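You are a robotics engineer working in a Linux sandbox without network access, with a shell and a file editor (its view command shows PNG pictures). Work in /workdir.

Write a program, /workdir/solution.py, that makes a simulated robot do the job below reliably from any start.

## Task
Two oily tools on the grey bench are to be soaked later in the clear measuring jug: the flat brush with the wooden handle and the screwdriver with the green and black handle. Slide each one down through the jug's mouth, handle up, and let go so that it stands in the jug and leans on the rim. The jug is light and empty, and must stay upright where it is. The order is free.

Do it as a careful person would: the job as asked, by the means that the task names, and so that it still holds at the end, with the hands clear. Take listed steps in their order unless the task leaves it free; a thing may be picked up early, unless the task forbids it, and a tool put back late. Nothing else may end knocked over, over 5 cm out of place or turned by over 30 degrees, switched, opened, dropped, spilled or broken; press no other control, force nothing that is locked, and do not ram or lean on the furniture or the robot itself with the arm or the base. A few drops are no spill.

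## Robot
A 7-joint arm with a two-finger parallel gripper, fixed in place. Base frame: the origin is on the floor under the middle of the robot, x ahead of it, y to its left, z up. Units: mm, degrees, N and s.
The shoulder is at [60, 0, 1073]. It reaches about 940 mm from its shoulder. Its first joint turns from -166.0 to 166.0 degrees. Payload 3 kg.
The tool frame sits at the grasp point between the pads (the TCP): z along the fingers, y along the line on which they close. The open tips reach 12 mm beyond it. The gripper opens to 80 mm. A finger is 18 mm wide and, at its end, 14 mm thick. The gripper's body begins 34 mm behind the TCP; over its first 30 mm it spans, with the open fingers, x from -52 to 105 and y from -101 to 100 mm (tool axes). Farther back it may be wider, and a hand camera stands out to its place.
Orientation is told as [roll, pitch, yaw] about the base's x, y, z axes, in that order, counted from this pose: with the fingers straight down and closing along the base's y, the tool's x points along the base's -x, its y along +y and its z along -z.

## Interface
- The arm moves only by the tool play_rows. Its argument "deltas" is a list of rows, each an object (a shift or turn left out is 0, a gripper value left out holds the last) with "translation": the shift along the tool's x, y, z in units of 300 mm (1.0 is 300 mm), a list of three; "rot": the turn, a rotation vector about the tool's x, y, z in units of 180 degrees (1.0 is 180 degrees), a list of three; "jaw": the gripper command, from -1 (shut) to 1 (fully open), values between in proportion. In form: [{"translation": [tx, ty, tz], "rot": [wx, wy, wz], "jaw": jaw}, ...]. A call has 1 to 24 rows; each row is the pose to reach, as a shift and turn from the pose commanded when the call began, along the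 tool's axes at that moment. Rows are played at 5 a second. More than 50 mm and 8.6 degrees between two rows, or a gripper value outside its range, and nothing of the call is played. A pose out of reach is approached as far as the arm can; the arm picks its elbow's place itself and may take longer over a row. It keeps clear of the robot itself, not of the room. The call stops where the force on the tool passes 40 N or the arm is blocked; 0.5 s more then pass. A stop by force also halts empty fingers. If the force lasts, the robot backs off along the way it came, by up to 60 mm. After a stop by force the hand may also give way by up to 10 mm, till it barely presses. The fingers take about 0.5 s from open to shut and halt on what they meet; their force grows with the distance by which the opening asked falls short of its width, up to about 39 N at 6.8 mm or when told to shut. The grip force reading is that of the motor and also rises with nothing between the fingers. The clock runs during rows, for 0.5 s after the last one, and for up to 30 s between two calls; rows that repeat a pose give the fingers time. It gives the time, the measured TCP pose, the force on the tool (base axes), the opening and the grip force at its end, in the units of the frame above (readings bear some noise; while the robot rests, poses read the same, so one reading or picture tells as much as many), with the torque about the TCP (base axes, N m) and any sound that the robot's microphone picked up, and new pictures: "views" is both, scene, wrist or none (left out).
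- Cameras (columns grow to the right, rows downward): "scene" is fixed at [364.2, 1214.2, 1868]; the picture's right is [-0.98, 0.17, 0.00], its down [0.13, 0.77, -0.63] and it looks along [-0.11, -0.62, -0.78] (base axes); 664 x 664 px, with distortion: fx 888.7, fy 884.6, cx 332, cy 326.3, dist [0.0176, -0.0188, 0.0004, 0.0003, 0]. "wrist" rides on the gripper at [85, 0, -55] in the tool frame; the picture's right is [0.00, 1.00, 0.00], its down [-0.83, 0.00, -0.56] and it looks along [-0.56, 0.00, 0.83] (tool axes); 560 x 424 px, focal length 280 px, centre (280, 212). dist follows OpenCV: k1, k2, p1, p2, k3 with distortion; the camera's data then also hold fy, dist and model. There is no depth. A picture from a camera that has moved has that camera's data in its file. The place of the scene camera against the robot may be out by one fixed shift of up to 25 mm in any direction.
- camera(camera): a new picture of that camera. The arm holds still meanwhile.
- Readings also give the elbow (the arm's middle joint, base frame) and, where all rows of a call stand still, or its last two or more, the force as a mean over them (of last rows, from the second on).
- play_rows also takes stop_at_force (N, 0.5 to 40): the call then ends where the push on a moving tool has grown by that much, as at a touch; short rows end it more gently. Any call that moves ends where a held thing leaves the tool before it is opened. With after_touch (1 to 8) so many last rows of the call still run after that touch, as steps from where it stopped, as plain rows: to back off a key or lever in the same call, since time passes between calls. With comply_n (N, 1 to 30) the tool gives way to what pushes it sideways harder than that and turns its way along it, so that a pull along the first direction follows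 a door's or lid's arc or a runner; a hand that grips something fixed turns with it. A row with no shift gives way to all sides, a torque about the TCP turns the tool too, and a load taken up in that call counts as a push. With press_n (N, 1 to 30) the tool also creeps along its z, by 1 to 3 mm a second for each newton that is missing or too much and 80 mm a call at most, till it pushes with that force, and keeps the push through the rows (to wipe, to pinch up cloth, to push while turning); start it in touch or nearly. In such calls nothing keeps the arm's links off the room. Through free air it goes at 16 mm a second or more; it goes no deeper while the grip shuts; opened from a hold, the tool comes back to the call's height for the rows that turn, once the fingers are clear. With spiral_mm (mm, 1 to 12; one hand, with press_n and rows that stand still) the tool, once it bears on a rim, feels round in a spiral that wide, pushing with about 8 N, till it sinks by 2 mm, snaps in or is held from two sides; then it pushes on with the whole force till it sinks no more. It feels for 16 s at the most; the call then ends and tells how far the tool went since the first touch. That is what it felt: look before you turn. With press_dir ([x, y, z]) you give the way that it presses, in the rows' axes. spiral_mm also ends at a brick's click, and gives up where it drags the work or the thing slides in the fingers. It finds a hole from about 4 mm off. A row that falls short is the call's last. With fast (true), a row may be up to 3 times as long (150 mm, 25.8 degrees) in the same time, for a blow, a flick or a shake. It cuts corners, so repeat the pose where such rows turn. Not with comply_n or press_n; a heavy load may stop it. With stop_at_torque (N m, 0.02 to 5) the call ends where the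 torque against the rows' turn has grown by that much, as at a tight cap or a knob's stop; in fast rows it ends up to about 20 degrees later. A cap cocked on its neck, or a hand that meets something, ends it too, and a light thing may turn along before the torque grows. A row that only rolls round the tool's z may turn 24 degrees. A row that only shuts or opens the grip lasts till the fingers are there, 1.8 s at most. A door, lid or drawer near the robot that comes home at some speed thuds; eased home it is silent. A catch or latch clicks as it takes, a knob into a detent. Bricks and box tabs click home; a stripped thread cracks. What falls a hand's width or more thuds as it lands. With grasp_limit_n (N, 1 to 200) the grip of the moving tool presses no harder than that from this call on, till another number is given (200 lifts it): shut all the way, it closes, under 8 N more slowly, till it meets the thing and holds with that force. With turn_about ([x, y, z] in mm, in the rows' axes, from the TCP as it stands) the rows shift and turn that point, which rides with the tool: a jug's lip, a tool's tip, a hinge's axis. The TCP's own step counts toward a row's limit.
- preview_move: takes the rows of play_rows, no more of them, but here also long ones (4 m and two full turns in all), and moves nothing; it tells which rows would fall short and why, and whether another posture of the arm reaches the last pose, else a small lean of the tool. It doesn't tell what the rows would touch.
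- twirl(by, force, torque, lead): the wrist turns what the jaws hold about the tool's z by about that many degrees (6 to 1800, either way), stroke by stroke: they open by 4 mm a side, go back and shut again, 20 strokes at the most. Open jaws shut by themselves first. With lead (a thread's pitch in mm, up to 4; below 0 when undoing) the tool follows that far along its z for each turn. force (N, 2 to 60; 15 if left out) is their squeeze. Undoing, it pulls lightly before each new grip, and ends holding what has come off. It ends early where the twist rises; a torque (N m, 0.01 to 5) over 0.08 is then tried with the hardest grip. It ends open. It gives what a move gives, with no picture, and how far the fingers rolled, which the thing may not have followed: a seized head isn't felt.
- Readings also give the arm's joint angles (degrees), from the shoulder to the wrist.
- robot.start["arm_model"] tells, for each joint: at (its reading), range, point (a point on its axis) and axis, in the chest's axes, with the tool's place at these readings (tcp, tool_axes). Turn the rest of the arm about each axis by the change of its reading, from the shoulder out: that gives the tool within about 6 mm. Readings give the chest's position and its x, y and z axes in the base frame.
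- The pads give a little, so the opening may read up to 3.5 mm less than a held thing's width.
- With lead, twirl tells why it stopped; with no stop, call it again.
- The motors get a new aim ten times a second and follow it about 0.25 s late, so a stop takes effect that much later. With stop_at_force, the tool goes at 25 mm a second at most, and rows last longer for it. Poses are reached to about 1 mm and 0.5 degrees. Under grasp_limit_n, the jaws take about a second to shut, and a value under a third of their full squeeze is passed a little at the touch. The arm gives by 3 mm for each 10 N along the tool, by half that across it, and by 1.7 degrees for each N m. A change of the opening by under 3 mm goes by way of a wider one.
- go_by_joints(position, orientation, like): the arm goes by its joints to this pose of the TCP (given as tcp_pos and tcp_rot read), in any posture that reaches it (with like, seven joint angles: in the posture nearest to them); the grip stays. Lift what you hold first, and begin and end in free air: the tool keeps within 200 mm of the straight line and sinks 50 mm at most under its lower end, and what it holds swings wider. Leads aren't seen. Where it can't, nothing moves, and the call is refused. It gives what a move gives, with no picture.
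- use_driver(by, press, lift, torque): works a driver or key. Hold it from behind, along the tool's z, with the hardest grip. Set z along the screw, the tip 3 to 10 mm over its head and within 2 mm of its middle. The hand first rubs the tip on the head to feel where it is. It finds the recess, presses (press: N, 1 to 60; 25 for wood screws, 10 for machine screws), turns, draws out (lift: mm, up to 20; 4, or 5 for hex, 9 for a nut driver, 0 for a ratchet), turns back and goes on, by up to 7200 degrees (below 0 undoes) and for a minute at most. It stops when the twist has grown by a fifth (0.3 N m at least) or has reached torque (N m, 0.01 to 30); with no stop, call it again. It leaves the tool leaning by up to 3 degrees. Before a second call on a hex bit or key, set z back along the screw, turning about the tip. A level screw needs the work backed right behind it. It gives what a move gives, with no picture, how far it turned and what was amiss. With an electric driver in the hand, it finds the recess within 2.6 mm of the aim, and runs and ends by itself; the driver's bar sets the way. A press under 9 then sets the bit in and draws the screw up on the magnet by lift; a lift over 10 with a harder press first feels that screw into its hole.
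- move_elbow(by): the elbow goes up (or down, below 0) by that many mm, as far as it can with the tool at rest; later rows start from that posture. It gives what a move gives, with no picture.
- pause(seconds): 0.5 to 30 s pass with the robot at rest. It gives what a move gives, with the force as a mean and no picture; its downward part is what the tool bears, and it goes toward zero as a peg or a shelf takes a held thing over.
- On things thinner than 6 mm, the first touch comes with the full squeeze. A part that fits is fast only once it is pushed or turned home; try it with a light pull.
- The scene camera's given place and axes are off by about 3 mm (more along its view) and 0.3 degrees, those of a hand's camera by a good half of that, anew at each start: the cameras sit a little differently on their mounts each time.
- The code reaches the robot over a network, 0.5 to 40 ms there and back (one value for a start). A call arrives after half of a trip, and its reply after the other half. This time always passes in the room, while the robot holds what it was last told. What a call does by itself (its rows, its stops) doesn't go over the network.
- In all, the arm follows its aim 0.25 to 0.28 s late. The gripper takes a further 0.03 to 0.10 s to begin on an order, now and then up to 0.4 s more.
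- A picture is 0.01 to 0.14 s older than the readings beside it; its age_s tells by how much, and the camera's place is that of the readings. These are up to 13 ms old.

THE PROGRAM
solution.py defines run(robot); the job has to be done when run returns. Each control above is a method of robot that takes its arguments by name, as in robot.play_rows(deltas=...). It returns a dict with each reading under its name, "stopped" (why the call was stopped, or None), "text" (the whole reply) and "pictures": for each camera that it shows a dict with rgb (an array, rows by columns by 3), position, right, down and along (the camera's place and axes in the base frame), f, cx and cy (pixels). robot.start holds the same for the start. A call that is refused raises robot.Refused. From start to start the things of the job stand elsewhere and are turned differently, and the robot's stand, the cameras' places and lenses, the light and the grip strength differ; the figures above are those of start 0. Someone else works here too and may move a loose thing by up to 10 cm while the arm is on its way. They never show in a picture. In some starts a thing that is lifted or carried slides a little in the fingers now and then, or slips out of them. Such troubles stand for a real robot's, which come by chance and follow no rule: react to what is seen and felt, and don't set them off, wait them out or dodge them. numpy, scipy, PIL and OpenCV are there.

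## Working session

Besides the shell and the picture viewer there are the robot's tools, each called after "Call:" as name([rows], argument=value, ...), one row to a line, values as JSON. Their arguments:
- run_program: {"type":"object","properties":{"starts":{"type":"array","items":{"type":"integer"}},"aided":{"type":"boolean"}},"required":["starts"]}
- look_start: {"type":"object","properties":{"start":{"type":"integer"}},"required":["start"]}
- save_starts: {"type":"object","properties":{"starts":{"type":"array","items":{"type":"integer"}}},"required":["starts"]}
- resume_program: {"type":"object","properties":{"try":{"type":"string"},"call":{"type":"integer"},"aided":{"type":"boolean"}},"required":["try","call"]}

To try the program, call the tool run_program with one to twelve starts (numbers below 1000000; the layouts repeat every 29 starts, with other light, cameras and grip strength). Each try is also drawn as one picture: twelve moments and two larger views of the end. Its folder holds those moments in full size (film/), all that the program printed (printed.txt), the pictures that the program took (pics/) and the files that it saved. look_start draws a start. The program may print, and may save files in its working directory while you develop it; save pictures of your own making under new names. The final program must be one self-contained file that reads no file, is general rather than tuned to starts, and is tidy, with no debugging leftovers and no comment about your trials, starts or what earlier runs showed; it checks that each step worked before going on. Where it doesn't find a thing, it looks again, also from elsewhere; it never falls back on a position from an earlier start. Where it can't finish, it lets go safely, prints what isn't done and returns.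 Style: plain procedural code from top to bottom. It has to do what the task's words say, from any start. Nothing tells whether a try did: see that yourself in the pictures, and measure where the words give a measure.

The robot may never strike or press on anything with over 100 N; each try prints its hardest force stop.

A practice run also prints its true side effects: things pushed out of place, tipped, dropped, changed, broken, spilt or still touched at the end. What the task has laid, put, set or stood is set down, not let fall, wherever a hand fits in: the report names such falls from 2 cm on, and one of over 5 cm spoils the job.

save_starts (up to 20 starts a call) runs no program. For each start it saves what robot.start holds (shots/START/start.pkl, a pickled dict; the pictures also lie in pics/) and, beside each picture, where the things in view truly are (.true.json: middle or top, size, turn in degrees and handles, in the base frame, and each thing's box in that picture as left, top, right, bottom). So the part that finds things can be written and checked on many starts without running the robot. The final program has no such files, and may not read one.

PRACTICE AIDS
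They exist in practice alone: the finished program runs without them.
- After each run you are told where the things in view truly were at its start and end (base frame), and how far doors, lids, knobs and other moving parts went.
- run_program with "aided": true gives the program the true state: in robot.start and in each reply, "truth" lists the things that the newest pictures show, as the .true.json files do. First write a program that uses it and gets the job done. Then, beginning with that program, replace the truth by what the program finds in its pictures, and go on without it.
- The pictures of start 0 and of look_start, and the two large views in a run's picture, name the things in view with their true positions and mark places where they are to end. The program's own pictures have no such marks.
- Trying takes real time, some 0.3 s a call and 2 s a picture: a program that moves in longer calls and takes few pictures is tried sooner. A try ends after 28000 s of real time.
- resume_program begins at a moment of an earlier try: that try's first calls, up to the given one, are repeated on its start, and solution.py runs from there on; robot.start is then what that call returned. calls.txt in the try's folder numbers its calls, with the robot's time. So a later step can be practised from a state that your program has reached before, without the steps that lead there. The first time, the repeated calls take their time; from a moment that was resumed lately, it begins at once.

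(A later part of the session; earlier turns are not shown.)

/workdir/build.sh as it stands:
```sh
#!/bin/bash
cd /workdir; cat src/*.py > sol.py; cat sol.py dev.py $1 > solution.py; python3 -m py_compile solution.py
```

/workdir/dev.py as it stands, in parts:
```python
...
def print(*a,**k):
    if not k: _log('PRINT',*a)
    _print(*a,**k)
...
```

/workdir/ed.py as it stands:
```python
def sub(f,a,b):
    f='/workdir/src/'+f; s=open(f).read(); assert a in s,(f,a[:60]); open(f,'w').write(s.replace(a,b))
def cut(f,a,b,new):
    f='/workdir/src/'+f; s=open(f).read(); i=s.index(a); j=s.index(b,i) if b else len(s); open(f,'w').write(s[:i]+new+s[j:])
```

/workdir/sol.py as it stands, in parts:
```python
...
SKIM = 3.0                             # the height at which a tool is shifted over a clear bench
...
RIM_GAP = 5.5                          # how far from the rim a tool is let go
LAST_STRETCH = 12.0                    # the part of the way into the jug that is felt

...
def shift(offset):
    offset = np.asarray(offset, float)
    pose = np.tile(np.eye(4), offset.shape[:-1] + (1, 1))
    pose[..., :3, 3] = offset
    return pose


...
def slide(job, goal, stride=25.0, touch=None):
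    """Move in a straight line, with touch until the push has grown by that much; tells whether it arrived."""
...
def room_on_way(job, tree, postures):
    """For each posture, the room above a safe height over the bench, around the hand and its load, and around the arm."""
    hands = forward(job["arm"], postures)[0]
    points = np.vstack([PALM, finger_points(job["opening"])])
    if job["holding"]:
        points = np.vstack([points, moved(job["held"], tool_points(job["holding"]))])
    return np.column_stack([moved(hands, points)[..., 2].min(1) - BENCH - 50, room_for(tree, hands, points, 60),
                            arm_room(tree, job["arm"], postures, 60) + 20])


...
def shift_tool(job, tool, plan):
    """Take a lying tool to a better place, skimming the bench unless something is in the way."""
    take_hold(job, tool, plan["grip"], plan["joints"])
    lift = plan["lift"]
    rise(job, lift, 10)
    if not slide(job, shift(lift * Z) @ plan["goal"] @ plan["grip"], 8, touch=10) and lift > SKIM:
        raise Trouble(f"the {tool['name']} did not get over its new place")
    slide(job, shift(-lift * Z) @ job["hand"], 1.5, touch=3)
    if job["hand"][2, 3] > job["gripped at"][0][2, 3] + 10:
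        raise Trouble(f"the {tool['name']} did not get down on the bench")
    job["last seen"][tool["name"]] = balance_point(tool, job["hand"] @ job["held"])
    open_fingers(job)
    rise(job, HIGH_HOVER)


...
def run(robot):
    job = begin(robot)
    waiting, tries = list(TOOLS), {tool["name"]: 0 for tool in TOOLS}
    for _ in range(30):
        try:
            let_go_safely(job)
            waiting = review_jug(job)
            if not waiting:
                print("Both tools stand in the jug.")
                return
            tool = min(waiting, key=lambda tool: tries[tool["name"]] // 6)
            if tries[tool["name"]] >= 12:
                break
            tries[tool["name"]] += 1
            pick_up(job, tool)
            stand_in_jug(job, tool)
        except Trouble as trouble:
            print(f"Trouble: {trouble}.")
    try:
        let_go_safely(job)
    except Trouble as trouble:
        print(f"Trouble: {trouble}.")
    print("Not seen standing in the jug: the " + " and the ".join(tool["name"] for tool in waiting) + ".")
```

Call:
run_program(starts=[125,132,135,128,203,204,205,207,210,211,213,214], aided=true)

```text
start 125: the program ran to its end; ended at 247 s after 143 calls; force stops 0; side effects: none; picture: runs/021_start125/film.png
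truly, at the start (base frame, mm): chip brush middle [665.0, 493.0, 738.0], turned 12.0 degrees; measuring jug middle [326.0, 367.0, 802.0], turned 151.0 degrees; cross screwdriver middle [523.0, 34.0, 745.0], turned 88.0 degrees; light switch middle [528.0, -155.0, 782.0], turned to 60.0 degrees (shut 0.0, open 60.0); vice switch middle [528.0, -225.0, 782.0], turned to 0.0 degrees (shut 0.0, open 60.0)
truly, at the end (base frame, mm): chip brush middle [300.0, 371.0, 841.0], turned -13.0 degrees; measuring jug middle [326.0, 367.0, 802.0], turned 151.0 degrees; cross screwdriver middle [339.0, 364.0, 824.0], turned -105.0 degrees; milled heart middle [628.0, 344.0, 743.0], turned -86.0 degrees; milled heart middle [628.0, 278.0, 743.0], turned -93.0 degrees
truly, parts that move: light switch turns from 0 (shut) to 60 (open) degrees: 60 at the start, 60 to 60 on the way, 60 at the end; vice switch turns from 0 (shut) to 60 (open) degrees: 0 at the start, 0 to 0 on the way, 0 at the end; main switch turns from 0 (shut) to 90 (open) degrees: 90 at the start, 90 to 90 on the way, 90 at the end; program switch turns from 0 (shut) to 60 (open) degrees: 0 at the start, 0 to 0 on the way, 0 at the end; table button slides from 0 (shut) to 4 (open) mm: -0 at the start, -0 to -0 on the way, -0 at the end; reset button slides from 0 (shut) to 4 (open) mm: -0 at the start, -0 to -0 on the way, -0 at the end
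Both tools stand in the jug.

start 132: the program ran to its end; ended at 249 s after 140 calls; force stops 0; side effects: none; picture: runs/021_start132/film.png
truly, at the start (base frame, mm): chip brush middle [439.0, 675.0, 738.0], turned -19.0 degrees; measuring jug middle [308.0, 458.0, 802.0], turned -74.0 degrees; cross screwdriver middle [345.0, 72.0, 745.0], turned 39.0 degrees
truly, at the end (base frame, mm): chip brush middle [265.0, 481.0, 841.0], turned -13.0 degrees; measuring jug middle [308.0, 458.0, 802.0], turned -74.0 degrees; cross screwdriver middle [302.0, 477.0, 824.0], turned -103.0 degrees; milled heart middle [536.0, 401.0, 743.0], turned -86.0 degrees; milled heart middle [536.0, 335.0, 743.0], turned -93.0 degrees; parts tray middle [535.0, 337.0, 739.0], turned -89.0 degrees
truly, parts that move: main switch turns from 0 (shut) to 90 (open) degrees: 90 at the start, 90 to 90 on the way, 90 at the end; vice switch turns from 0 (shut) to 60 (open) degrees: 0 at the start, 0 to 0 on the way, 0 at the end; light switch turns from 0 (shut) to 60 (open) degrees: 60 at the start, 60 to 60 on the way, 60 at the end; program switch turns from 0 (shut) to 60 (open) degrees: 0 at the start, 0 to 0 on the way, 0 at the end; table button slides from 0 (shut) to 4 (open) mm: -0 at the start, -0 to -0 on the way, -0 at the end; reset button slides from 0 (shut) to 4 (open) mm: -0 at the start, -0 to -0 on the way, -0 at the end; stop button slides from 0 (shut) to 4 (open) mm: -0 at the start, -0 to -0 on the way, -0 at the end; start button slides from 0 (shut) to 4 (open) mm: -0 at the start, -0 to -0 on the way, -0 at the end
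Both tools stand in the jug.

start 135: the program ran to its end; ended at 477 s after 279 calls; force stops 0; side effects: none; picture: runs/021_start135/film.png
truly, at the start (base frame, mm): chip brush middle [928.0, 129.0, 738.0], turned -150.0 degrees; measuring jug middle [662.0, 181.0, 802.0], turned -40.0 degrees; cross screwdriver middle [556.0, -11.0, 745.0], turned -46.0 degrees; aluminium blank middle [575.0, -217.0, 771.0], turned -135.0 degrees; milled heart middle [731.0, -97.0, 743.0], turned -138.0 degrees
truly, at the end (base frame, mm): chip brush middle [693.0, 191.0, 842.0], turned 180.0 degrees; measuring jug middle [662.0, 181.0, 802.0], turned -40.0 degrees; cross screwdriver middle [647.0, 195.0, 823.0], turned -96.0 degrees; milled heart middle [778.0, -51.0, 743.0], turned -131.0 degrees; milled heart middle [731.0, -97.0, 743.0], turned -138.0 degrees; parts tray middle [732.0, -95.0, 739.0], turned -134.0 degrees; aluminium blank middle [575.0, -217.0, 771.0], turned -135.0 degrees; aluminium blank middle [610.0, -253.0, 771.0], turned -135.0 degrees
truly, parts that move: light switch turns from 0 (shut) to 60 (open) degrees: 60 at the start, 60 to 60 on the way, 60 at the end; main switch turns from 0 (shut) to 90 (open) degrees: 90 at the start, 90 to 90 on the way, 90 at the end
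Trouble: the screwdriver no longer lies where it lay.
Trouble: the screwdriver slipped out of the fingers.
Trouble: the brush slipped out of the fingers.
Trouble: the brush slipped out of the fingers.
Trouble: the brush slipped out of the fingers.
Both tools stand in the jug.

start 128: the program ran to its end; ended at 697 s after 398 calls; force stops 0; side effects: none; picture: runs/021_start128/film.png
truly, at the start (base frame, mm): chip brush middle [906.0, 162.0, 738.0], turned 145.0 degrees; measuring jug middle [734.0, 39.0, 802.0], turned 45.0 degrees; cross screwdriver middle [518.0, 30.0, 745.0], turned 45.0 degrees; aluminium blank middle [594.0, -269.0, 771.0], turned -135.0 degrees; light switch middle [476.0, -412.0, 782.0], turned to 60.0 degrees (shut 0.0, open 60.0); aluminium blank middle [654.0, -209.0, 771.0], turned -135.0 degrees; main switch middle [526.0, -467.0, 795.0], turned to 90.0 degrees (shut 0.0, open 90.0); vice switch middle [427.0, -462.0, 782.0], turned to 0.0 degrees (shut 0.0, open 60.0); aluminium blank middle [689.0, -244.0, 771.0], turned -135.0 degrees; blank rack middle [641.0, -257.0, 741.0], turned -135.0 degrees; program switch middle [374.0, -515.0, 782.0], turned to 0.0 degrees (shut 0.0, open 60.0)
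truly, at the end (base frame, mm): chip brush middle [754.0, 55.0, 841.0], turned -136.0 degrees; measuring jug middle [734.0, 39.0, 802.0], turned 45.0 degrees; cross screwdriver middle [727.0, 26.0, 824.0], turned 135.0 degrees; milled heart middle [810.0, -89.0, 743.0], turned -138.0 degrees; milled heart middle [857.0, -42.0, 743.0], turned -131.0 degrees; parts tray middle [811.0, -87.0, 739.0], turned -134.0 degrees; aluminium blank middle [654.0, -209.0, 771.0], turned -135.0 degrees; aluminium blank middle [689.0, -244.0, 771.0], turned -135.0 degrees; aluminium blank middle [594.0, -269.0, 771.0], turned -135.0 degrees; blank rack middle [641.0, -257.0, 741.0], turned -135.0 degrees
truly, parts that move: light switch turns from 0 (shut) to 60 (open) degrees: 60 at the start, 60 to 60 on the way, 60 at the end; main switch turns from 0 (shut) to 90 (open) degrees: 90 at the start, 90 to 90 on the way, 90 at the end; vice switch turns from 0 (shut) to 60 (open) degrees: 0 at the start, 0 to 0 on the way, 0 at the end; program switch turns from 0 (shut) to 60 (open) degrees: 0 at the start, 0 to 0 on the way, 0 at the end
Trouble: the screwdriver no longer lies where it lay.
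Trouble: the screwdriver slipped out of the fingers.
Trouble: the brush slipped out of the fingers.
Trouble: the brush slipped out of the fingers.
Trouble: the brush did not get down on the bench.
Trouble: the brush slipped out of the fingers.
Trouble: the brush slipped out of the fingers.
Trouble: the brush slipped out of the fingers.
Both tools stand in the jug.

start 203: the program ran to its end; ended at 281 s after 168 calls; force stops 0; side effects: none; picture: runs/021_start203/film.png
truly, at the start (base frame, mm): chip brush middle [359.0, 695.0, 738.0], turned 150.0 degrees; measuring jug middle [356.0, 484.0, 802.0], turned 40.0 degrees; cross screwdriver middle [364.0, 178.0, 745.0], turned 22.0 degrees
truly, at the end (base frame, mm): chip brush middle [324.0, 508.0, 841.0], turned -59.0 degrees; measuring jug middle [356.0, 484.0, 802.0], turned 40.0 degrees; cross screwdriver middle [349.0, 476.0, 824.0], turned -150.0 degrees; milled heart middle [536.0, 415.0, 743.0], turned -86.0 degrees; milled heart middle [536.0, 349.0, 743.0], turned -93.0 degrees; parts tray middle [535.0, 351.0, 739.0], turned -89.0 degrees; aluminium blank middle [510.0, 154.0, 771.0], turned -90.0 degrees
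truly, parts that move: light switch turns from 0 (shut) to 60 (open) degrees: 60 at the start, 60 to 60 on the way, 60 at the end; main switch turns from 0 (shut) to 90 (open) degrees: 90 at the start, 90 to 90 on the way, 90 at the end; vice switch turns from 0 (shut) to 60 (open) degrees: 0 at the start, 0 to 0 on the way, 0 at the end
Both tools stand in the jug.

start 204: the program ran to its end; ended at 487 s after 294 calls; force stops 0; side effects: none; picture: runs/021_start204/film.png
truly, at the start (base frame, mm): chip brush middle [539.0, 714.0, 738.0], turned -8.0 degrees; measuring jug middle [408.0, 329.0, 802.0], turned -74.0 degrees; cross screwdriver middle [387.0, 96.0, 745.0], turned 66.0 degrees; aluminium blank middle [557.0, 197.0, 771.0], turned -90.0 degrees; light switch middle [628.0, 45.0, 782.0], turned to 60.0 degrees (shut 0.0, open 60.0); vice switch middle [628.0, -25.0, 782.0], turned to 0.0 degrees (shut 0.0, open 60.0); aluminium blank middle [557.0, 282.0, 771.0], turned -90.0 degrees; blank rack middle [582.0, 240.0, 741.0], turned -90.0 degrees; program switch middle [628.0, -100.0, 782.0], turned to 0.0 degrees (shut 0.0, open 60.0); main switch middle [702.0, 42.0, 795.0], turned to 90.0 degrees (shut 0.0, open 90.0); aluminium blank middle [607.0, 282.0, 771.0], turned -90.0 degrees
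truly, at the end (base frame, mm): chip brush middle [366.0, 355.0, 841.0], turned -14.0 degrees; measuring jug middle [408.0, 329.0, 802.0], turned -74.0 degrees; cross screwdriver middle [405.0, 347.0, 824.0], turned -103.0 degrees; aluminium blank middle [557.0, 282.0, 771.0], turned -90.0 degrees; aluminium blank middle [557.0, 197.0, 771.0], turned -90.0 degrees; aluminium blank middle [607.0, 282.0, 771.0], turned -90.0 degrees; blank rack middle [582.0, 240.0, 741.0], turned -90.0 degrees; milled heart middle [583.0, 478.0, 743.0], turned -93.0 degrees; parts tray middle [582.0, 480.0, 739.0], turned -89.0 degrees; milled heart middle [583.0, 544.0, 743.0], turned -86.0 degrees
truly, parts that move: light switch turns from 0 (shut) to 60 (open) degrees: 60 at the start, 60 to 60 on the way, 60 at the end; vice switch turns from 0 (shut) to 60 (open) degrees: 0 at the start, 0 to 0 on the way, 0 at the end; program switch turns from 0 (shut) to 60 (open) degrees: 0 at the start, 0 to 0 on the way, 0 at the end; main switch turns from 0 (shut) to 90 (open) degrees: 90 at the start, 90 to 90 on the way, 90 at the end; table button slides from 0 (shut) to 4 (open) mm: -0 at the start, -0 to -0 on the way, -0 at the end; reset button slides from 0 (shut) to 4 (open) mm: -0 at the start, -0 to -0 on the way, -0 at the end; stop button slides from 0 (shut) to 4 (open) mm: -0 at the start, -0 to -0 on the way, -0 at the end; start button slides from 0 (shut) to 4 (open) mm: -0 at the start, -0 to -0 on the way, -0 at the end
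Trouble: the brush slipped out of the fingers.
Trouble: the brush slipped out of the fingers.
Trouble: the brush slipped out of the fingers.
Trouble: the brush slipped out of the fingers.
Both tools stand in the jug.

start 205: the program ran to its end; ended at 286 s after 167 calls; force stops 0; side effects: none; picture: runs/021_start205/film.png
truly, at the start (base frame, mm): chip brush middle [481.0, 710.0, 738.0], turned -126.0 degrees; measuring jug middle [301.0, 438.0, 802.0], turned 41.0 degrees; cross screwdriver middle [429.0, -35.0, 745.0], turned -76.0 degrees
truly, at the end (base frame, mm): chip brush middle [250.0, 419.0, 841.0], turned 13.0 degrees; measuring jug middle [301.0, 437.0, 802.0], turned 41.0 degrees; cross screwdriver middle [289.0, 431.0, 824.0], turned -73.0 degrees; milled heart middle [579.0, 378.0, 743.0], turned -93.0 degrees; milled heart middle [579.0, 444.0, 743.0], turned -86.0 degrees; parts tray middle [578.0, 380.0, 739.0], turned -89.0 degrees
truly, parts that move: light switch turns from 0 (shut) to 60 (open) degrees: 60 at the start, 60 to 60 on the way, 60 at the end; vice switch turns from 0 (shut) to 60 (open) degrees: 0 at the start, 0 to 0 on the way, 0 at the end; main switch turns from 0 (shut) to 90 (open) degrees: 90 at the start, 90 to 90 on the way, 90 at the end; program switch turns from 0 (shut) to 60 (open) degrees: 0 at the start, 0 to 0 on the way, 0 at the end; table button slides from 0 (shut) to 4 (open) mm: -0 at the start, -0 to -0 on the way, -0 at the end; reset button slides from 0 (shut) to 4 (open) mm: -0 at the start, -0 to -0 on the way, -0 at the end; stop button slides from 0 (shut) to 4 (open) mm: -0 at the start, -0 to -0 on the way, -0 at the end; start button slides from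 0 (shut) to 4 (open) mm: -0 at the start, -0 to -0 on the way, -0 at the end
Trouble: the screwdriver no longer lies where it lay.
Both tools stand in the jug.

start 207: the program ran to its end; ended at 281 s after 164 calls; force stops 0; side effects: none; picture: runs/021_start207/film.png
truly, at the start (base frame, mm): chip brush middle [514.0, 362.0, 738.0], turned 70.0 degrees; measuring jug middle [584.0, 126.0, 802.0], turned 171.0 degrees; cross screwdriver middle [909.0, -45.0, 745.0], turned -161.0 degrees
truly, at the end (base frame, mm): chip brush middle [578.0, 157.0, 840.0], turned -59.0 degrees; measuring jug middle [583.0, 126.0, 802.0], turned 171.0 degrees; cross screwdriver middle [604.0, 122.0, 824.0], turned -153.0 degrees; milled heart middle [756.0, 345.0, 743.0], turned 4.0 degrees
Trouble: the screwdriver no longer lies where it lay.
Both tools stand in the jug.

start 210: the program ran to its end; ended at 317 s after 185 calls; force stops 0; side effects: none; picture: runs/021_start210/film.png
truly, at the start (base frame, mm): chip brush middle [885.0, 194.0, 738.0], turned -125.0 degrees; measuring jug middle [712.0, 52.0, 802.0], turned 120.0 degrees; cross screwdriver middle [468.0, -107.0, 745.0], turned -30.0 degrees; aluminium blank middle [565.0, -307.0, 771.0], turned -135.0 degrees; aluminium blank middle [505.0, -367.0, 771.0], turned -135.0 degrees; aluminium blank middle [601.0, -342.0, 771.0], turned -135.0 degrees; blank rack middle [553.0, -355.0, 741.0], turned -135.0 degrees
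truly, at the end (base frame, mm): chip brush middle [713.0, 79.0, 841.0], turned -89.0 degrees; measuring jug middle [712.0, 52.0, 802.0], turned 120.0 degrees; cross screwdriver middle [723.0, 41.0, 824.0], turned 177.0 degrees; milled heart middle [769.0, -140.0, 743.0], turned -131.0 degrees; milled heart middle [722.0, -187.0, 743.0], turned -138.0 degrees; parts tray middle [723.0, -185.0, 739.0], turned -134.0 degrees
truly, parts that move: light switch turns from 0 (shut) to 60 (open) degrees: 60 at the start, 60 to 60 on the way, 60 at the end; main switch turns from 0 (shut) to 90 (open) degrees: 90 at the start, 90 to 90 on the way, 90 at the end; vice switch turns from 0 (shut) to 60 (open) degrees: 0 at the start, 0 to 0 on the way, 0 at the end
Trouble: the screwdriver no longer lies where it lay.
Both tools stand in the jug.

start 211: the program ran to its end; ended at 327 s after 198 calls; force stops 0; side effects: none; picture: runs/021_start211/film.png
truly, at the start (base frame, mm): chip brush middle [366.0, 586.0, 738.0], turned -113.0 degrees; measuring jug middle [613.0, 683.0, 802.0], turned 20.0 degrees; cross screwdriver middle [414.0, 28.0, 745.0], turned -12.0 degrees
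truly, at the end (base frame, mm): chip brush middle [555.0, 663.0, 840.0], turned 18.0 degrees; measuring jug middle [613.0, 683.0, 802.0], turned 20.0 degrees; cross screwdriver middle [604.0, 669.0, 820.0], turned 107.0 degrees; milled heart middle [724.0, 444.0, 743.0], turned -86.0 degrees; milled heart middle [724.0, 378.0, 743.0], turned -93.0 degrees; parts tray middle [723.0, 380.0, 739.0], turned -89.0 degrees; aluminium blank middle [698.0, 183.0, 771.0], turned -90.0 degrees
truly, parts that move: light switch turns from 0 (shut) to 60 (open) degrees: 60 at the start, 60 to 60 on the way, 60 at the end; vice switch turns from 0 (shut) to 60 (open) degrees: 0 at the start, 0 to 0 on the way, 0 at the end; main switch turns from 0 (shut) to 90 (open) degrees: 90 at the start, 90 to 90 on the way, 90 at the end; program switch turns from 0 (shut) to 60 (open) degrees: 0 at the start, 0 to 0 on the way, 0 at the end; table button slides from 0 (shut) to 4 (open) mm: -0 at the start, -0 to -0 on the way, -0 at the end; reset button slides from 0 (shut) to 4 (open) mm: -0 at the start, -0 to -0 on the way, -0 at the end; stop button slides from 0 (shut) to 4 (open) mm: -0 at the start, -0 to -0 on the way, -0 at the end
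Trouble: the screwdriver no longer lies where it lay.
Both tools stand in the jug.

start 213: the program ran to its end; ended at 199 s after 121 calls; force stops 0; side effects: none; picture: runs/021_start213/film.png
truly, at the start (base frame, mm): chip brush middle [318.0, 322.0, 738.0], turned 105.0 degrees; measuring jug middle [540.0, 98.0, 802.0], turned 96.0 degrees; cross screwdriver middle [818.0, 116.0, 745.0], turned 156.0 degrees
truly, at the end (base frame, mm): chip brush middle [550.0, 107.0, 836.0], turned -142.0 degrees; measuring jug middle [541.0, 97.0, 802.0], turned 96.0 degrees; cross screwdriver middle [560.0, 77.0, 830.0], turned 165.0 degrees
Both tools stand in the jug.

start 214: the program ran to its end; ended at 247 s after 152 calls; force stops 0; side effects: none; picture: runs/021_start214/film.png
truly, at the start (base frame, mm): chip brush middle [915.0, 133.0, 738.0], turned -30.0 degrees; measuring jug middle [699.0, 74.0, 802.0], turned -51.0 degrees; cross screwdriver middle [441.0, -169.0, 745.0], turned 48.0 degrees; aluminium blank middle [584.0, -279.0, 771.0], turned -135.0 degrees; light switch middle [405.0, -483.0, 782.0], turned to 60.0 degrees (shut 0.0, open 60.0); vice switch middle [356.0, -533.0, 782.0], turned to 0.0 degrees (shut 0.0, open 60.0); aluminium blank middle [644.0, -219.0, 771.0], turned -135.0 degrees; main switch middle [456.0, -537.0, 795.0], turned to 90.0 degrees (shut 0.0, open 90.0)
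truly, at the end (base frame, mm): chip brush middle [692.0, 125.0, 841.0], turned -91.0 degrees; measuring jug middle [699.0, 74.0, 802.0], turned -51.0 degrees; cross screwdriver middle [694.0, 84.0, 824.0], turned 179.0 degrees; milled heart middle [801.0, -99.0, 743.0], turned -138.0 degrees; milled heart middle [847.0, -52.0, 743.0], turned -131.0 degrees; parts tray middle [801.0, -97.0, 739.0], turned -134.0 degrees; aluminium blank middle [644.0, -219.0, 771.0], turned -135.0 degrees; aluminium blank middle [679.0, -254.0, 771.0], turned -135.0 degrees
truly, parts that move: light switch turns from 0 (shut) to 60 (open) degrees: 60 at the start, 60 to 60 on the way, 60 at the end; vice switch turns from 0 (shut) to 60 (open) degrees: 0 at the start, 0 to 0 on the way, 0 at the end; main switch turns from 0 (shut) to 90 (open) degrees: 90 at the start, 90 to 90 on the way, 90 at the end; program switch turns from 0 (shut) to 60 (open) degrees: 0 at the start, 0 to 0 on the way, 0 at the end; table button slides from 0 (shut) to 4 (open) mm: -0 at the start, -0 to -0 on the way, -0 at the end
Both tools stand in the jug.
```

```bash
cd /workdir && python3 rep.py 021 | cut -c1-900
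```

```text
125: drag3 sc@27/0.31 sc@26/0.55 P23>75/h34 s.50 s.48 drag3 br@140/0.26 br@30/0.64 P13>165/h37 s.43 s.34 [246 Both tools stand in jug.] sc [-9,-40,2] 30>77 r-2.3 br [-11,2,10] 15>164 r0.5
128: drag3 sc@84/0.06 [36 screwdriver no longer lies where it lay.] drag3 sc@42/0.06 sc@26/0.55 [120 screwdriver slipped out of fingers.] sc@26/0.55 P23>-45/h34 s.66 s.64 drag220 br@196/-0.5 [245 brush slipped out of fingers.] drag220 br@196/-0.5 [292 brush slipped out of fingers.] drag220 br@182/-0.26 [369 brush did not get down on bench.] drag110 br@196/-0.26 [437 brush slipped out of fingers.] drag110 br@182/-0.26 [484 brush slipped out of fingers.] drag110 br@196/-0.26 [528 brush slipped out of fingers.] drag3 br@140/-0.26 drag3 br@154/0.5 br@30/0.64 P13>45/h37 P13>45/h24 s.50 s.47 [696 Both tools stand in jug.] sc [-30,31,4] 31>-46 r-1.4 br [7,6,11] 16>43 r1.2
132: drag3 sc@70/-0.45 drag3 sc@84/0.55 sc@26/0.55 P23>75/h34 s.50 s.46 br@30/0.64 P13>165/h37 s.49 s.41 [249 Both tools stand in jug.] sc [-10,-39,2] 30>79 r-2.2 br [-11,2,12] 16>165 r0.5
135: sc@26/0.69 [40 screwdriver no longer lies where it lay.] sc@26/0.69 [84 screwdriver slipped out of fingers.] sc@26/0.69 P23>90/h24 s.37 s.34 nodrag stroke drag110 br@168/0.0 [246 brush slipped out of fingers.] drag110 br@168/0.0 [291 brush slipped out of fingers.] drag220 br@140/0.0 br@30/0.64 [394 brush slipped out of fingers.] br@30/0.64 P13>-0/h32 P13>-0/h22 s.36 s.35 [477 Both tools stand in jug.] sc [2,-41,3] 29>92 r0.2 br [16,0,12] 13>0 r1.4
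203: drag3 sc@56/-0.45 sc@26/0.69 P23>45/h24 s.27 s.25 L.57 P23>30/h24 s.26 s.27 drag3 br@140/0.0 br@30/0.64 P13>120/h37 s.23 L.35 P13>120/h37 s.23 s.20 [280 Both tools stand in jug.] sc [-36,-20,4] 30>28 r-0.6 br [-6,5,12] 17>120 r1.3
204: drag3 sc@84/-0.45 drag3 sc@42/0.32 sc@26/0.55 P23>75/h34 s.46 s.45 drag3 br@14/0.5 br@30/0.64 [232 brush slipped out of fingers.] br@30/0.64 [278 brush slipped out of fingers.] drag3 br@28/0.0 br@30/0.64 [360 brush slipped out of fingers.] br@30/0.64 [404 brush slipped out of fingers.] br@30/0.64 P13>165/h37 s.41 s.33 [487 Both tools stand in jug.] sc [-7,-40,1] 30>78 r-1.8 br [-10,4,11] 16>165 r0.9
205: drag3 sc@28/-0.45 [36 screwdriver no longer lies where it lay.] drag3 sc@27/0.06 sc@26/0.55 P23>90/h34 P23>105/h28 s.50 s.47 drag3 br@154/0.0 br@30/0.64 P13>-165/h37 s.41 s.38 [286 Both tools stand in jug.] sc [13,-38,2] 30>107 r-2.9 br [-11,-3,10] 16>-169 r0.7
207: drag3 sc@168/0.06 sc@26/0.69 [85 screwdriver no longer lies where it lay.] sc@26/0.69 P23>30/h24 s.58 s.59 drag3 br@140/0.0 br@30/0.64 P15>120/h35 s.57 s.56 [281 Both tools stand in jug.] sc [-34,-23,2] 30>27 r-1.5 br [-2,3,11] 19>121 r0.6
210: drag3 sc@84/-0.2 [39 screwdriver no longer lies where it lay.] drag3 sc@84/0.06 sc@26/0.69 P23>-0/h24 s.58 s.56 nodrag stroke drag3 br@140/0.0 br@30/0.64 P13>90/h37 s.50 s.52 [317 Both tools stand in jug.] sc [-41,3,2] 30>-2 r-2.1 br [-7,10,10] 16>88 r-0.1
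211: drag3 sc@84/-0.45 [42 screwdriver no longer lies where it lay.] drag3 sc@84/-0.2 sc@26/0.69 P23>-75/h69 s.34 L.51 P23>-75/h69 s.34 s.34 drag3 br@140/0.0 br@30/0.64 P12>150/h61 s.29 s.26 REF L.43 P13>-165/h61 s.26 s.25 [327 Both tools stand in jug.] sc [-7,42,4] 30>-76 r-0.4 br [-14,-6,12] 17>-163 r2.1
213: drag3 sc@84/0.06 sc@26/0.69 P23>-15/h24 s.47 s.45 br@30/0.64 P24>45/h29 P24>45/h24 s.43 s.42 [198 Both tools stand in jug.] sc [-11,0,2] 21>-14 r-3.0 br [-35,-9,16] 30>37 r1.8
214: drag3 sc@84/-0.2 sc@26/0.69 P23>-0/h24 s.54 s.52 nodrag stroke br@30/0.64 P13>90/h37 s.50 s.49 [247 Both tools stand in jug.] sc [-41,0,3] 29>-1 r-0.8 br [0,8,11] 17>88 r-0.0
```

```bash
cd /workdir && for s in 128 135 204; do echo == $s; grep -E "take|holding|left the|DRAG|PRINT|stop |lying brush" runs/021_start$s/dev.txt | cut -c1-175 | sed 's/the commanded pose.*one//; s/the commanded pose now lies on the ro*//' | tail -42; done | head -120
```

```text
== 128
288.9  holding w 49.5
292.4    stop 174 play_rows stopped in row 15: the held thing left the tool;  [0.7, 0.3, 0.9]
292.4 PRINT Trouble: the brush slipped out of the fingers.
316.7  lying brush 0.96 ([974, 106], 141) err mid [-4.7, -0.3, 0.5] dir [-0.5, 0.0]
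316.7  DRAG ([687, 185], -129, '83.3', 'lift', 220) t3.8
316.7 take brush [182.0, 0.0, 6.9] z [-0.26, -0.0, -0.97] D
342.0  holding w 49.4
369.1    stop 205 play_rows stopped in row 20: the force on the tool changed by as much as was asked;  [0.3, -0.6, 0.8]
369.1 PRINT Trouble: the brush did not get down on the bench.
410.8  lying brush 0.95 ([973, 106], 140) err mid [-3.5, -2.0, 0.5] dir [0.0, 0.0]
410.8  DRAG ([688, 230], -130, '83.2', 'lift', 110) t3.5
410.8 take brush [196.0, 0.0, 6.9] z [-0.26, -0.0, -0.97] D
434.4  holding w 49.1
437.0    stop 241 play_rows stopped in row 11: the held thing left the tool;  [-0.2, -0.8, 1.2]
437.0 PRINT Trouble: the brush slipped out of the fingers.
460.8  lying brush 0.95 ([968, 103], 140) err mid [-3.0, -1.8, 0.5] dir [0.2, 0.0]
460.8  DRAG ([683, 227], -130, '82.9', 'lift', 110) t2.5
460.8 take brush [182.0, 0.0, 6.9] z [-0.26, -0.0, -0.97] D
481.0  holding w 49.4
484.4    stop 270 play_rows stopped in row 14: the held thing left the tool;  [-0.8, -1.0, -1.3]
484.4 PRINT Trouble: the brush slipped out of the fingers.
507.1  lying brush 0.95 ([971, 131], 143) err mid [-3.8, -2.2, 0.5] dir [-0.1, 0.0]
507.1  DRAG ([678, 209], -127, '85.4', 'lift', 110) t2.7
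507.1 take brush [196.0, 0.0, 6.9] z [-0.26, -0.0, -0.97] D
525.7  holding w 49.5
528.9    stop 297 play_rows stopped in row 14: the held thing left the tool;  [-0.2, 0.1, 0.1]
528.9 PRINT Trouble: the brush slipped out of the fingers.
551.9  lying brush 0.95 ([961, 156], 147) err mid [-4.0, -2.2, 0.5] dir [-0.7, 0.0]
551.9  DRAG ([832, 276], -153, '85.9', 'lift', 3.0) t2.7
551.9 take brush [140.0, 0.0, 6.9] z [-0.26, -0.0, -0.97] D
570.7  holding w 50.4
580.2    stop 326 play_rows stopped in row 5: the force on the tool changed by as much as was asked;  [0.4, -0.1, 0.4]
594.8  lying brush 0.96 ([831, 275], -153) err mid [-4.6, 0.3, 0.5] dir [0.2, 0.0]
594.8  DRAG ([759, 327], -63, '20.7', 'lift', 3.0) t1.8
594.8 take brush [154.0, 0.0, 7.9] z [0.5, -0.0, -0.87] D
615.8  holding w 50.4
624.4    stop 349 play_rows stopped in row 3: the force on the tool changed by as much as was asked;  [-0.2, 0.5, -0.3]
636.0  lying brush 0.96 ([762, 324], -63) err mid [-3.3, -0.4, 0.5] dir [-0.1, 0.0]
636.0 take brush [30.0, 0.0, 8.0] z [0.64, -0.0, -0.77] D
652.0  holding w 30.2
682.1    stop 385 play_rows stopped in row 13: the force on the tool changed by as much as was asked;  [0.4, 0.1, 1.3]
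696.8 PRINT Both tools stand in the jug.
== 135
  0.0  lying brush 0.92 ([1021, 174], -150) err mid [6.4, 6.7, 0.5] dir [-0.5, 0.0]
 23.6 take screwdriver [26.0, 0.0, 0.0] z [0.69, -0.0, -0.73] D
 40.4 PRINT Trouble: the screwdriver no longer lies where it lay.
 63.4 take screwdriver [26.0, 0.0, 0.0] z [0.69, -0.0, -0.73] D
 82.3  holding w 33.1
 84.8    stop 52 play_rows stopped in row 9: the held thing left the tool;  [-0.2, 0.2, 1.0]
 84.8 PRINT Trouble: the screwdriver slipped out of the fingers.
110.6 take screwdriver [26.0, 0.0, 0.0] z [0.69, -0.0, -0.73] D
129.8  holding w 33.1
155.7    stop 94 play_rows stopped in row 11: the force on the tool changed by as much as was asked;  [0.2, -0.6, -0.8]
183.7  lying brush 0.95 ([1028, 185], -150) err mid [-5.0, 0.6, 0.5] dir [-0.5, 0.0]
183.7  DRAG None t0.8
208.8    stop 124 play_rows stopped in row 9: the force on the tool changed by as much as was asked;  [-0.5, 0.1, 1.5]
223.9  lying brush 0.96 ([985, 145], -150) err mid [-5.0, 0.8, 0.5] dir [-0.1, 0.0]
223.9  DRAG ([731, -334], 60, '82.0', 'lift', 110) t2.8
223.9 take brush [168.0, 0.0, 5.0] z [0.0, -0.0, -1.0] D
244.8  holding w 50.7
246.8    stop 144 play_rows stopped in row 8: the held thing left the tool;  [0.3, -0.5, 1.0]
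246.8 PRINT Trouble: the brush slipped out of the fingers.
270.2  lying brush 0.96 ([987, 144], -151) err mid [-5.3, 0.9, 0.5] dir [-0.3, 0.0]
270.2  DRAG ([729, -332], 59, '79.4', 'lift', 110) t2.4
270.2 take brush [168.0, 0.0, 5.0] z [0.0, -0.0, -1.0] D
288.7  holding w 50.3
291.8    stop 171 play_rows stopped in row 13: the held thing left the tool;  [-0.1, 0.0, 0.2]
291.8 PRINT Trouble: the brush slipped out of the fingers.
314.2  lying brush 0.96 ([968, 138], -151) err mid [-5.2, 0.4, 0.5] dir [-0.0, 0.0]
314.2  DRAG ([490, 95], -61, '81.1', 'lift', 220) t2.3
314.2 take brush [140.0, 0.0, 5.0] z [0.0, -0.0, -1.0] D
333.1  holding w 50.5
373.8  lying brush 0.96 ([492, 94], -61) err mid [-2.9, 1.3, 0.5] dir [0.2, 0.0]
373.8 take brush [30.0, 0.0, 8.0] z [0.64, -0.0, -0.77] D
391.1  holding w 30.7
394.8    stop 221 play_rows stopped in row 14: the held thing left the tool;  [0.7, 0.3, -0.2]
394.8 PRINT Trouble: the brush slipped out of the fingers.
417.3  lying brush 0.95 ([460, 94], -51) err mid [-2.6, 1.1, 0.5] dir [-0.3, 0.0]
417.3 take brush [30.0, 0.0, 8.0] z [0.64, -0.0, -0.77] D
433.1  holding w 30.3
462.2    stop 266 play_rows stopped in row 5: the force on the tool changed by as much as was asked;  [-0.3, 0.3, 0.0]
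477.0 PRINT Both tools stand in the jug.
== 204
 21.5  DRAG ([485, -8], 156, '119.1', 'lift', 3.0) t2.1
 21.5 take screwdriver [83.8, 0.0, 2.9] z [-0.45, 0.0, -0.89] U
 41.2  holding w 27.4
 62.3  DRAG ([493, 29], -174, '16.8', 'lift', 3.0) t1.7
 62.3 take screwdriver [42.0, 0.0, 0.0] z [0.32, -0.0, -0.95] D
 82.7  holding w 32.8
 99.7 take screwdriver [26.0, 0.0, 0.0] z [0.55, -0.0, -0.83] D
118.4  holding w 32.8
145.6    stop 82 play_rows stopped in row 10: the force on the tool changed by as much as was asked;  [0.5, 0.1, 0.7]
174.6  lying brush 0.96 ([425, 728], -7) err mid [-4.4, -0.8, 0.5] dir [0.7, 0.0]
174.6  DRAG ([434, 666], 23, '97.4', 'lift', 3.0) t1.2
174.6 take brush [14.0, 0.0, 7.9] z [0.5, -0.0, -0.87] D
193.6  holding w 29.3
211.8  lying brush 0.96 ([435, 666], 22) err mid [-5.3, -0.1, 0.5] dir [0.3, 0.0]
211.8 take brush [30.0, 0.0, 8.0] z [0.64, -0.0, -0.77] D
229.4  holding w 30.6
232.2    stop 133 play_rows stopped in row 10: the held thing left the tool;  [0.4, -0.7, 0.3]
232.2 PRINT Trouble: the brush slipped out of the fingers.
259.0  lying brush 0.95 ([434, 664], 23) err mid [-4.5, 0.1, 0.5] dir [0.4, 0.0]
259.0 take brush [30.0, 0.0, 8.0] z [0.64, -0.0, -0.77] D
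275.6  holding w 30.1
278.8    stop 162 play_rows stopped in row 12: the held thing left the tool;  [0.1, 0.1, 0.4]
278.8 PRINT Trouble: the brush slipped out of the fingers.
304.5  lying brush 0.96 ([442, 626], 43) err mid [-5.2, 0.4, 0.5] dir [0.5, 0.0]
304.5  DRAG ([413, 681], 13, '22.3', 'lift', 3.0) t1.2
304.5 take brush [28.0, 0.0, 5.0] z [0.0, -0.0, -1.0] D
323.4  holding w 30.4
341.0  lying brush 0.96 ([412, 680], 13) err mid [-5.1, 0.8, 0.5] dir [0.4, 0.0]
341.0 take brush [30.0, 0.0, 8.0] z [0.64, -0.0, -0.77] D
357.9  holding w 30.3
360.2    stop 211 play_rows stopped in row 8: the held thing left the tool;  [0.3, 1.1, 1.2]
360.2 PRINT Trouble: the brush slipped out of the fingers.
384.0  lying brush 0.96 ([412, 679], 14) err mid [-5.0, 0.1, 0.5] dir [0.2, 0.0]
384.0 take brush [30.0, 0.0, 8.0] z [0.64, -0.0, -0.77] D
401.2  holding w 30.4
404.2    stop 239 play_rows stopped in row 12: the held thing left the tool;  [0.9, -0.1, 0.4]
```

```bash
cd /workdir && cat > e.py <<'E'
from ed import *
sub('60_steps.py','''    slide(job, shift(-lift * Z) @ job["hand"], 1.5, touch=3)''','''    slide(job, shift(-lift * Z) @ job["hand"], 1.5, touch=8 if lift > SKIM else 3)''')
sub('60_steps.py','for _ in range(30):','for _ in range(2 * MOST_TRIES + 6):')
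sub('60_steps.py','''if tries[tool["name"]] >= 12:''','''if tries[tool["name"]] >= MOST_TRIES:''')
sub('00_head.py','''LAST_STRETCH = 12.0 ''','''MOST_TRIES = 18                        # how often a tool is tried before it is given up
LAST_STRETCH = 12.0 ''')
sub('40_move.py','''"""For each posture, the room above a safe height over the bench, around the hand and its load, and around the arm."""''','''"""For each posture, the room above a safe height, around the hand and its load, and around the arm."""''')
E
python3 e.py && ./build.sh && python3 - <<'E'
import re,ast
s=open('/workdir/sol.py').read()
t=ast.parse(s)
names=[n.name for n in t.body if isinstance(n,(ast.FunctionDef,ast.ClassDef))]+[x.id for n in t.body if isinstance(n,ast.Assign) for tg in n.targets for x in ast.walk(tg) if isinstance(x,ast.Name)]
for n in names:
    c=len(re.findall(r'\b%s\b'%n,s))
    if c<2: print('unused',n)
for i,l in enumerate(s.splitlines()):
    if len(l)>120: print(i+1,len(l))
E
python3 -m pyflakes sol.py 2>&1 | head
```

```text
unused run
python3.13: No module named pyflakes
```

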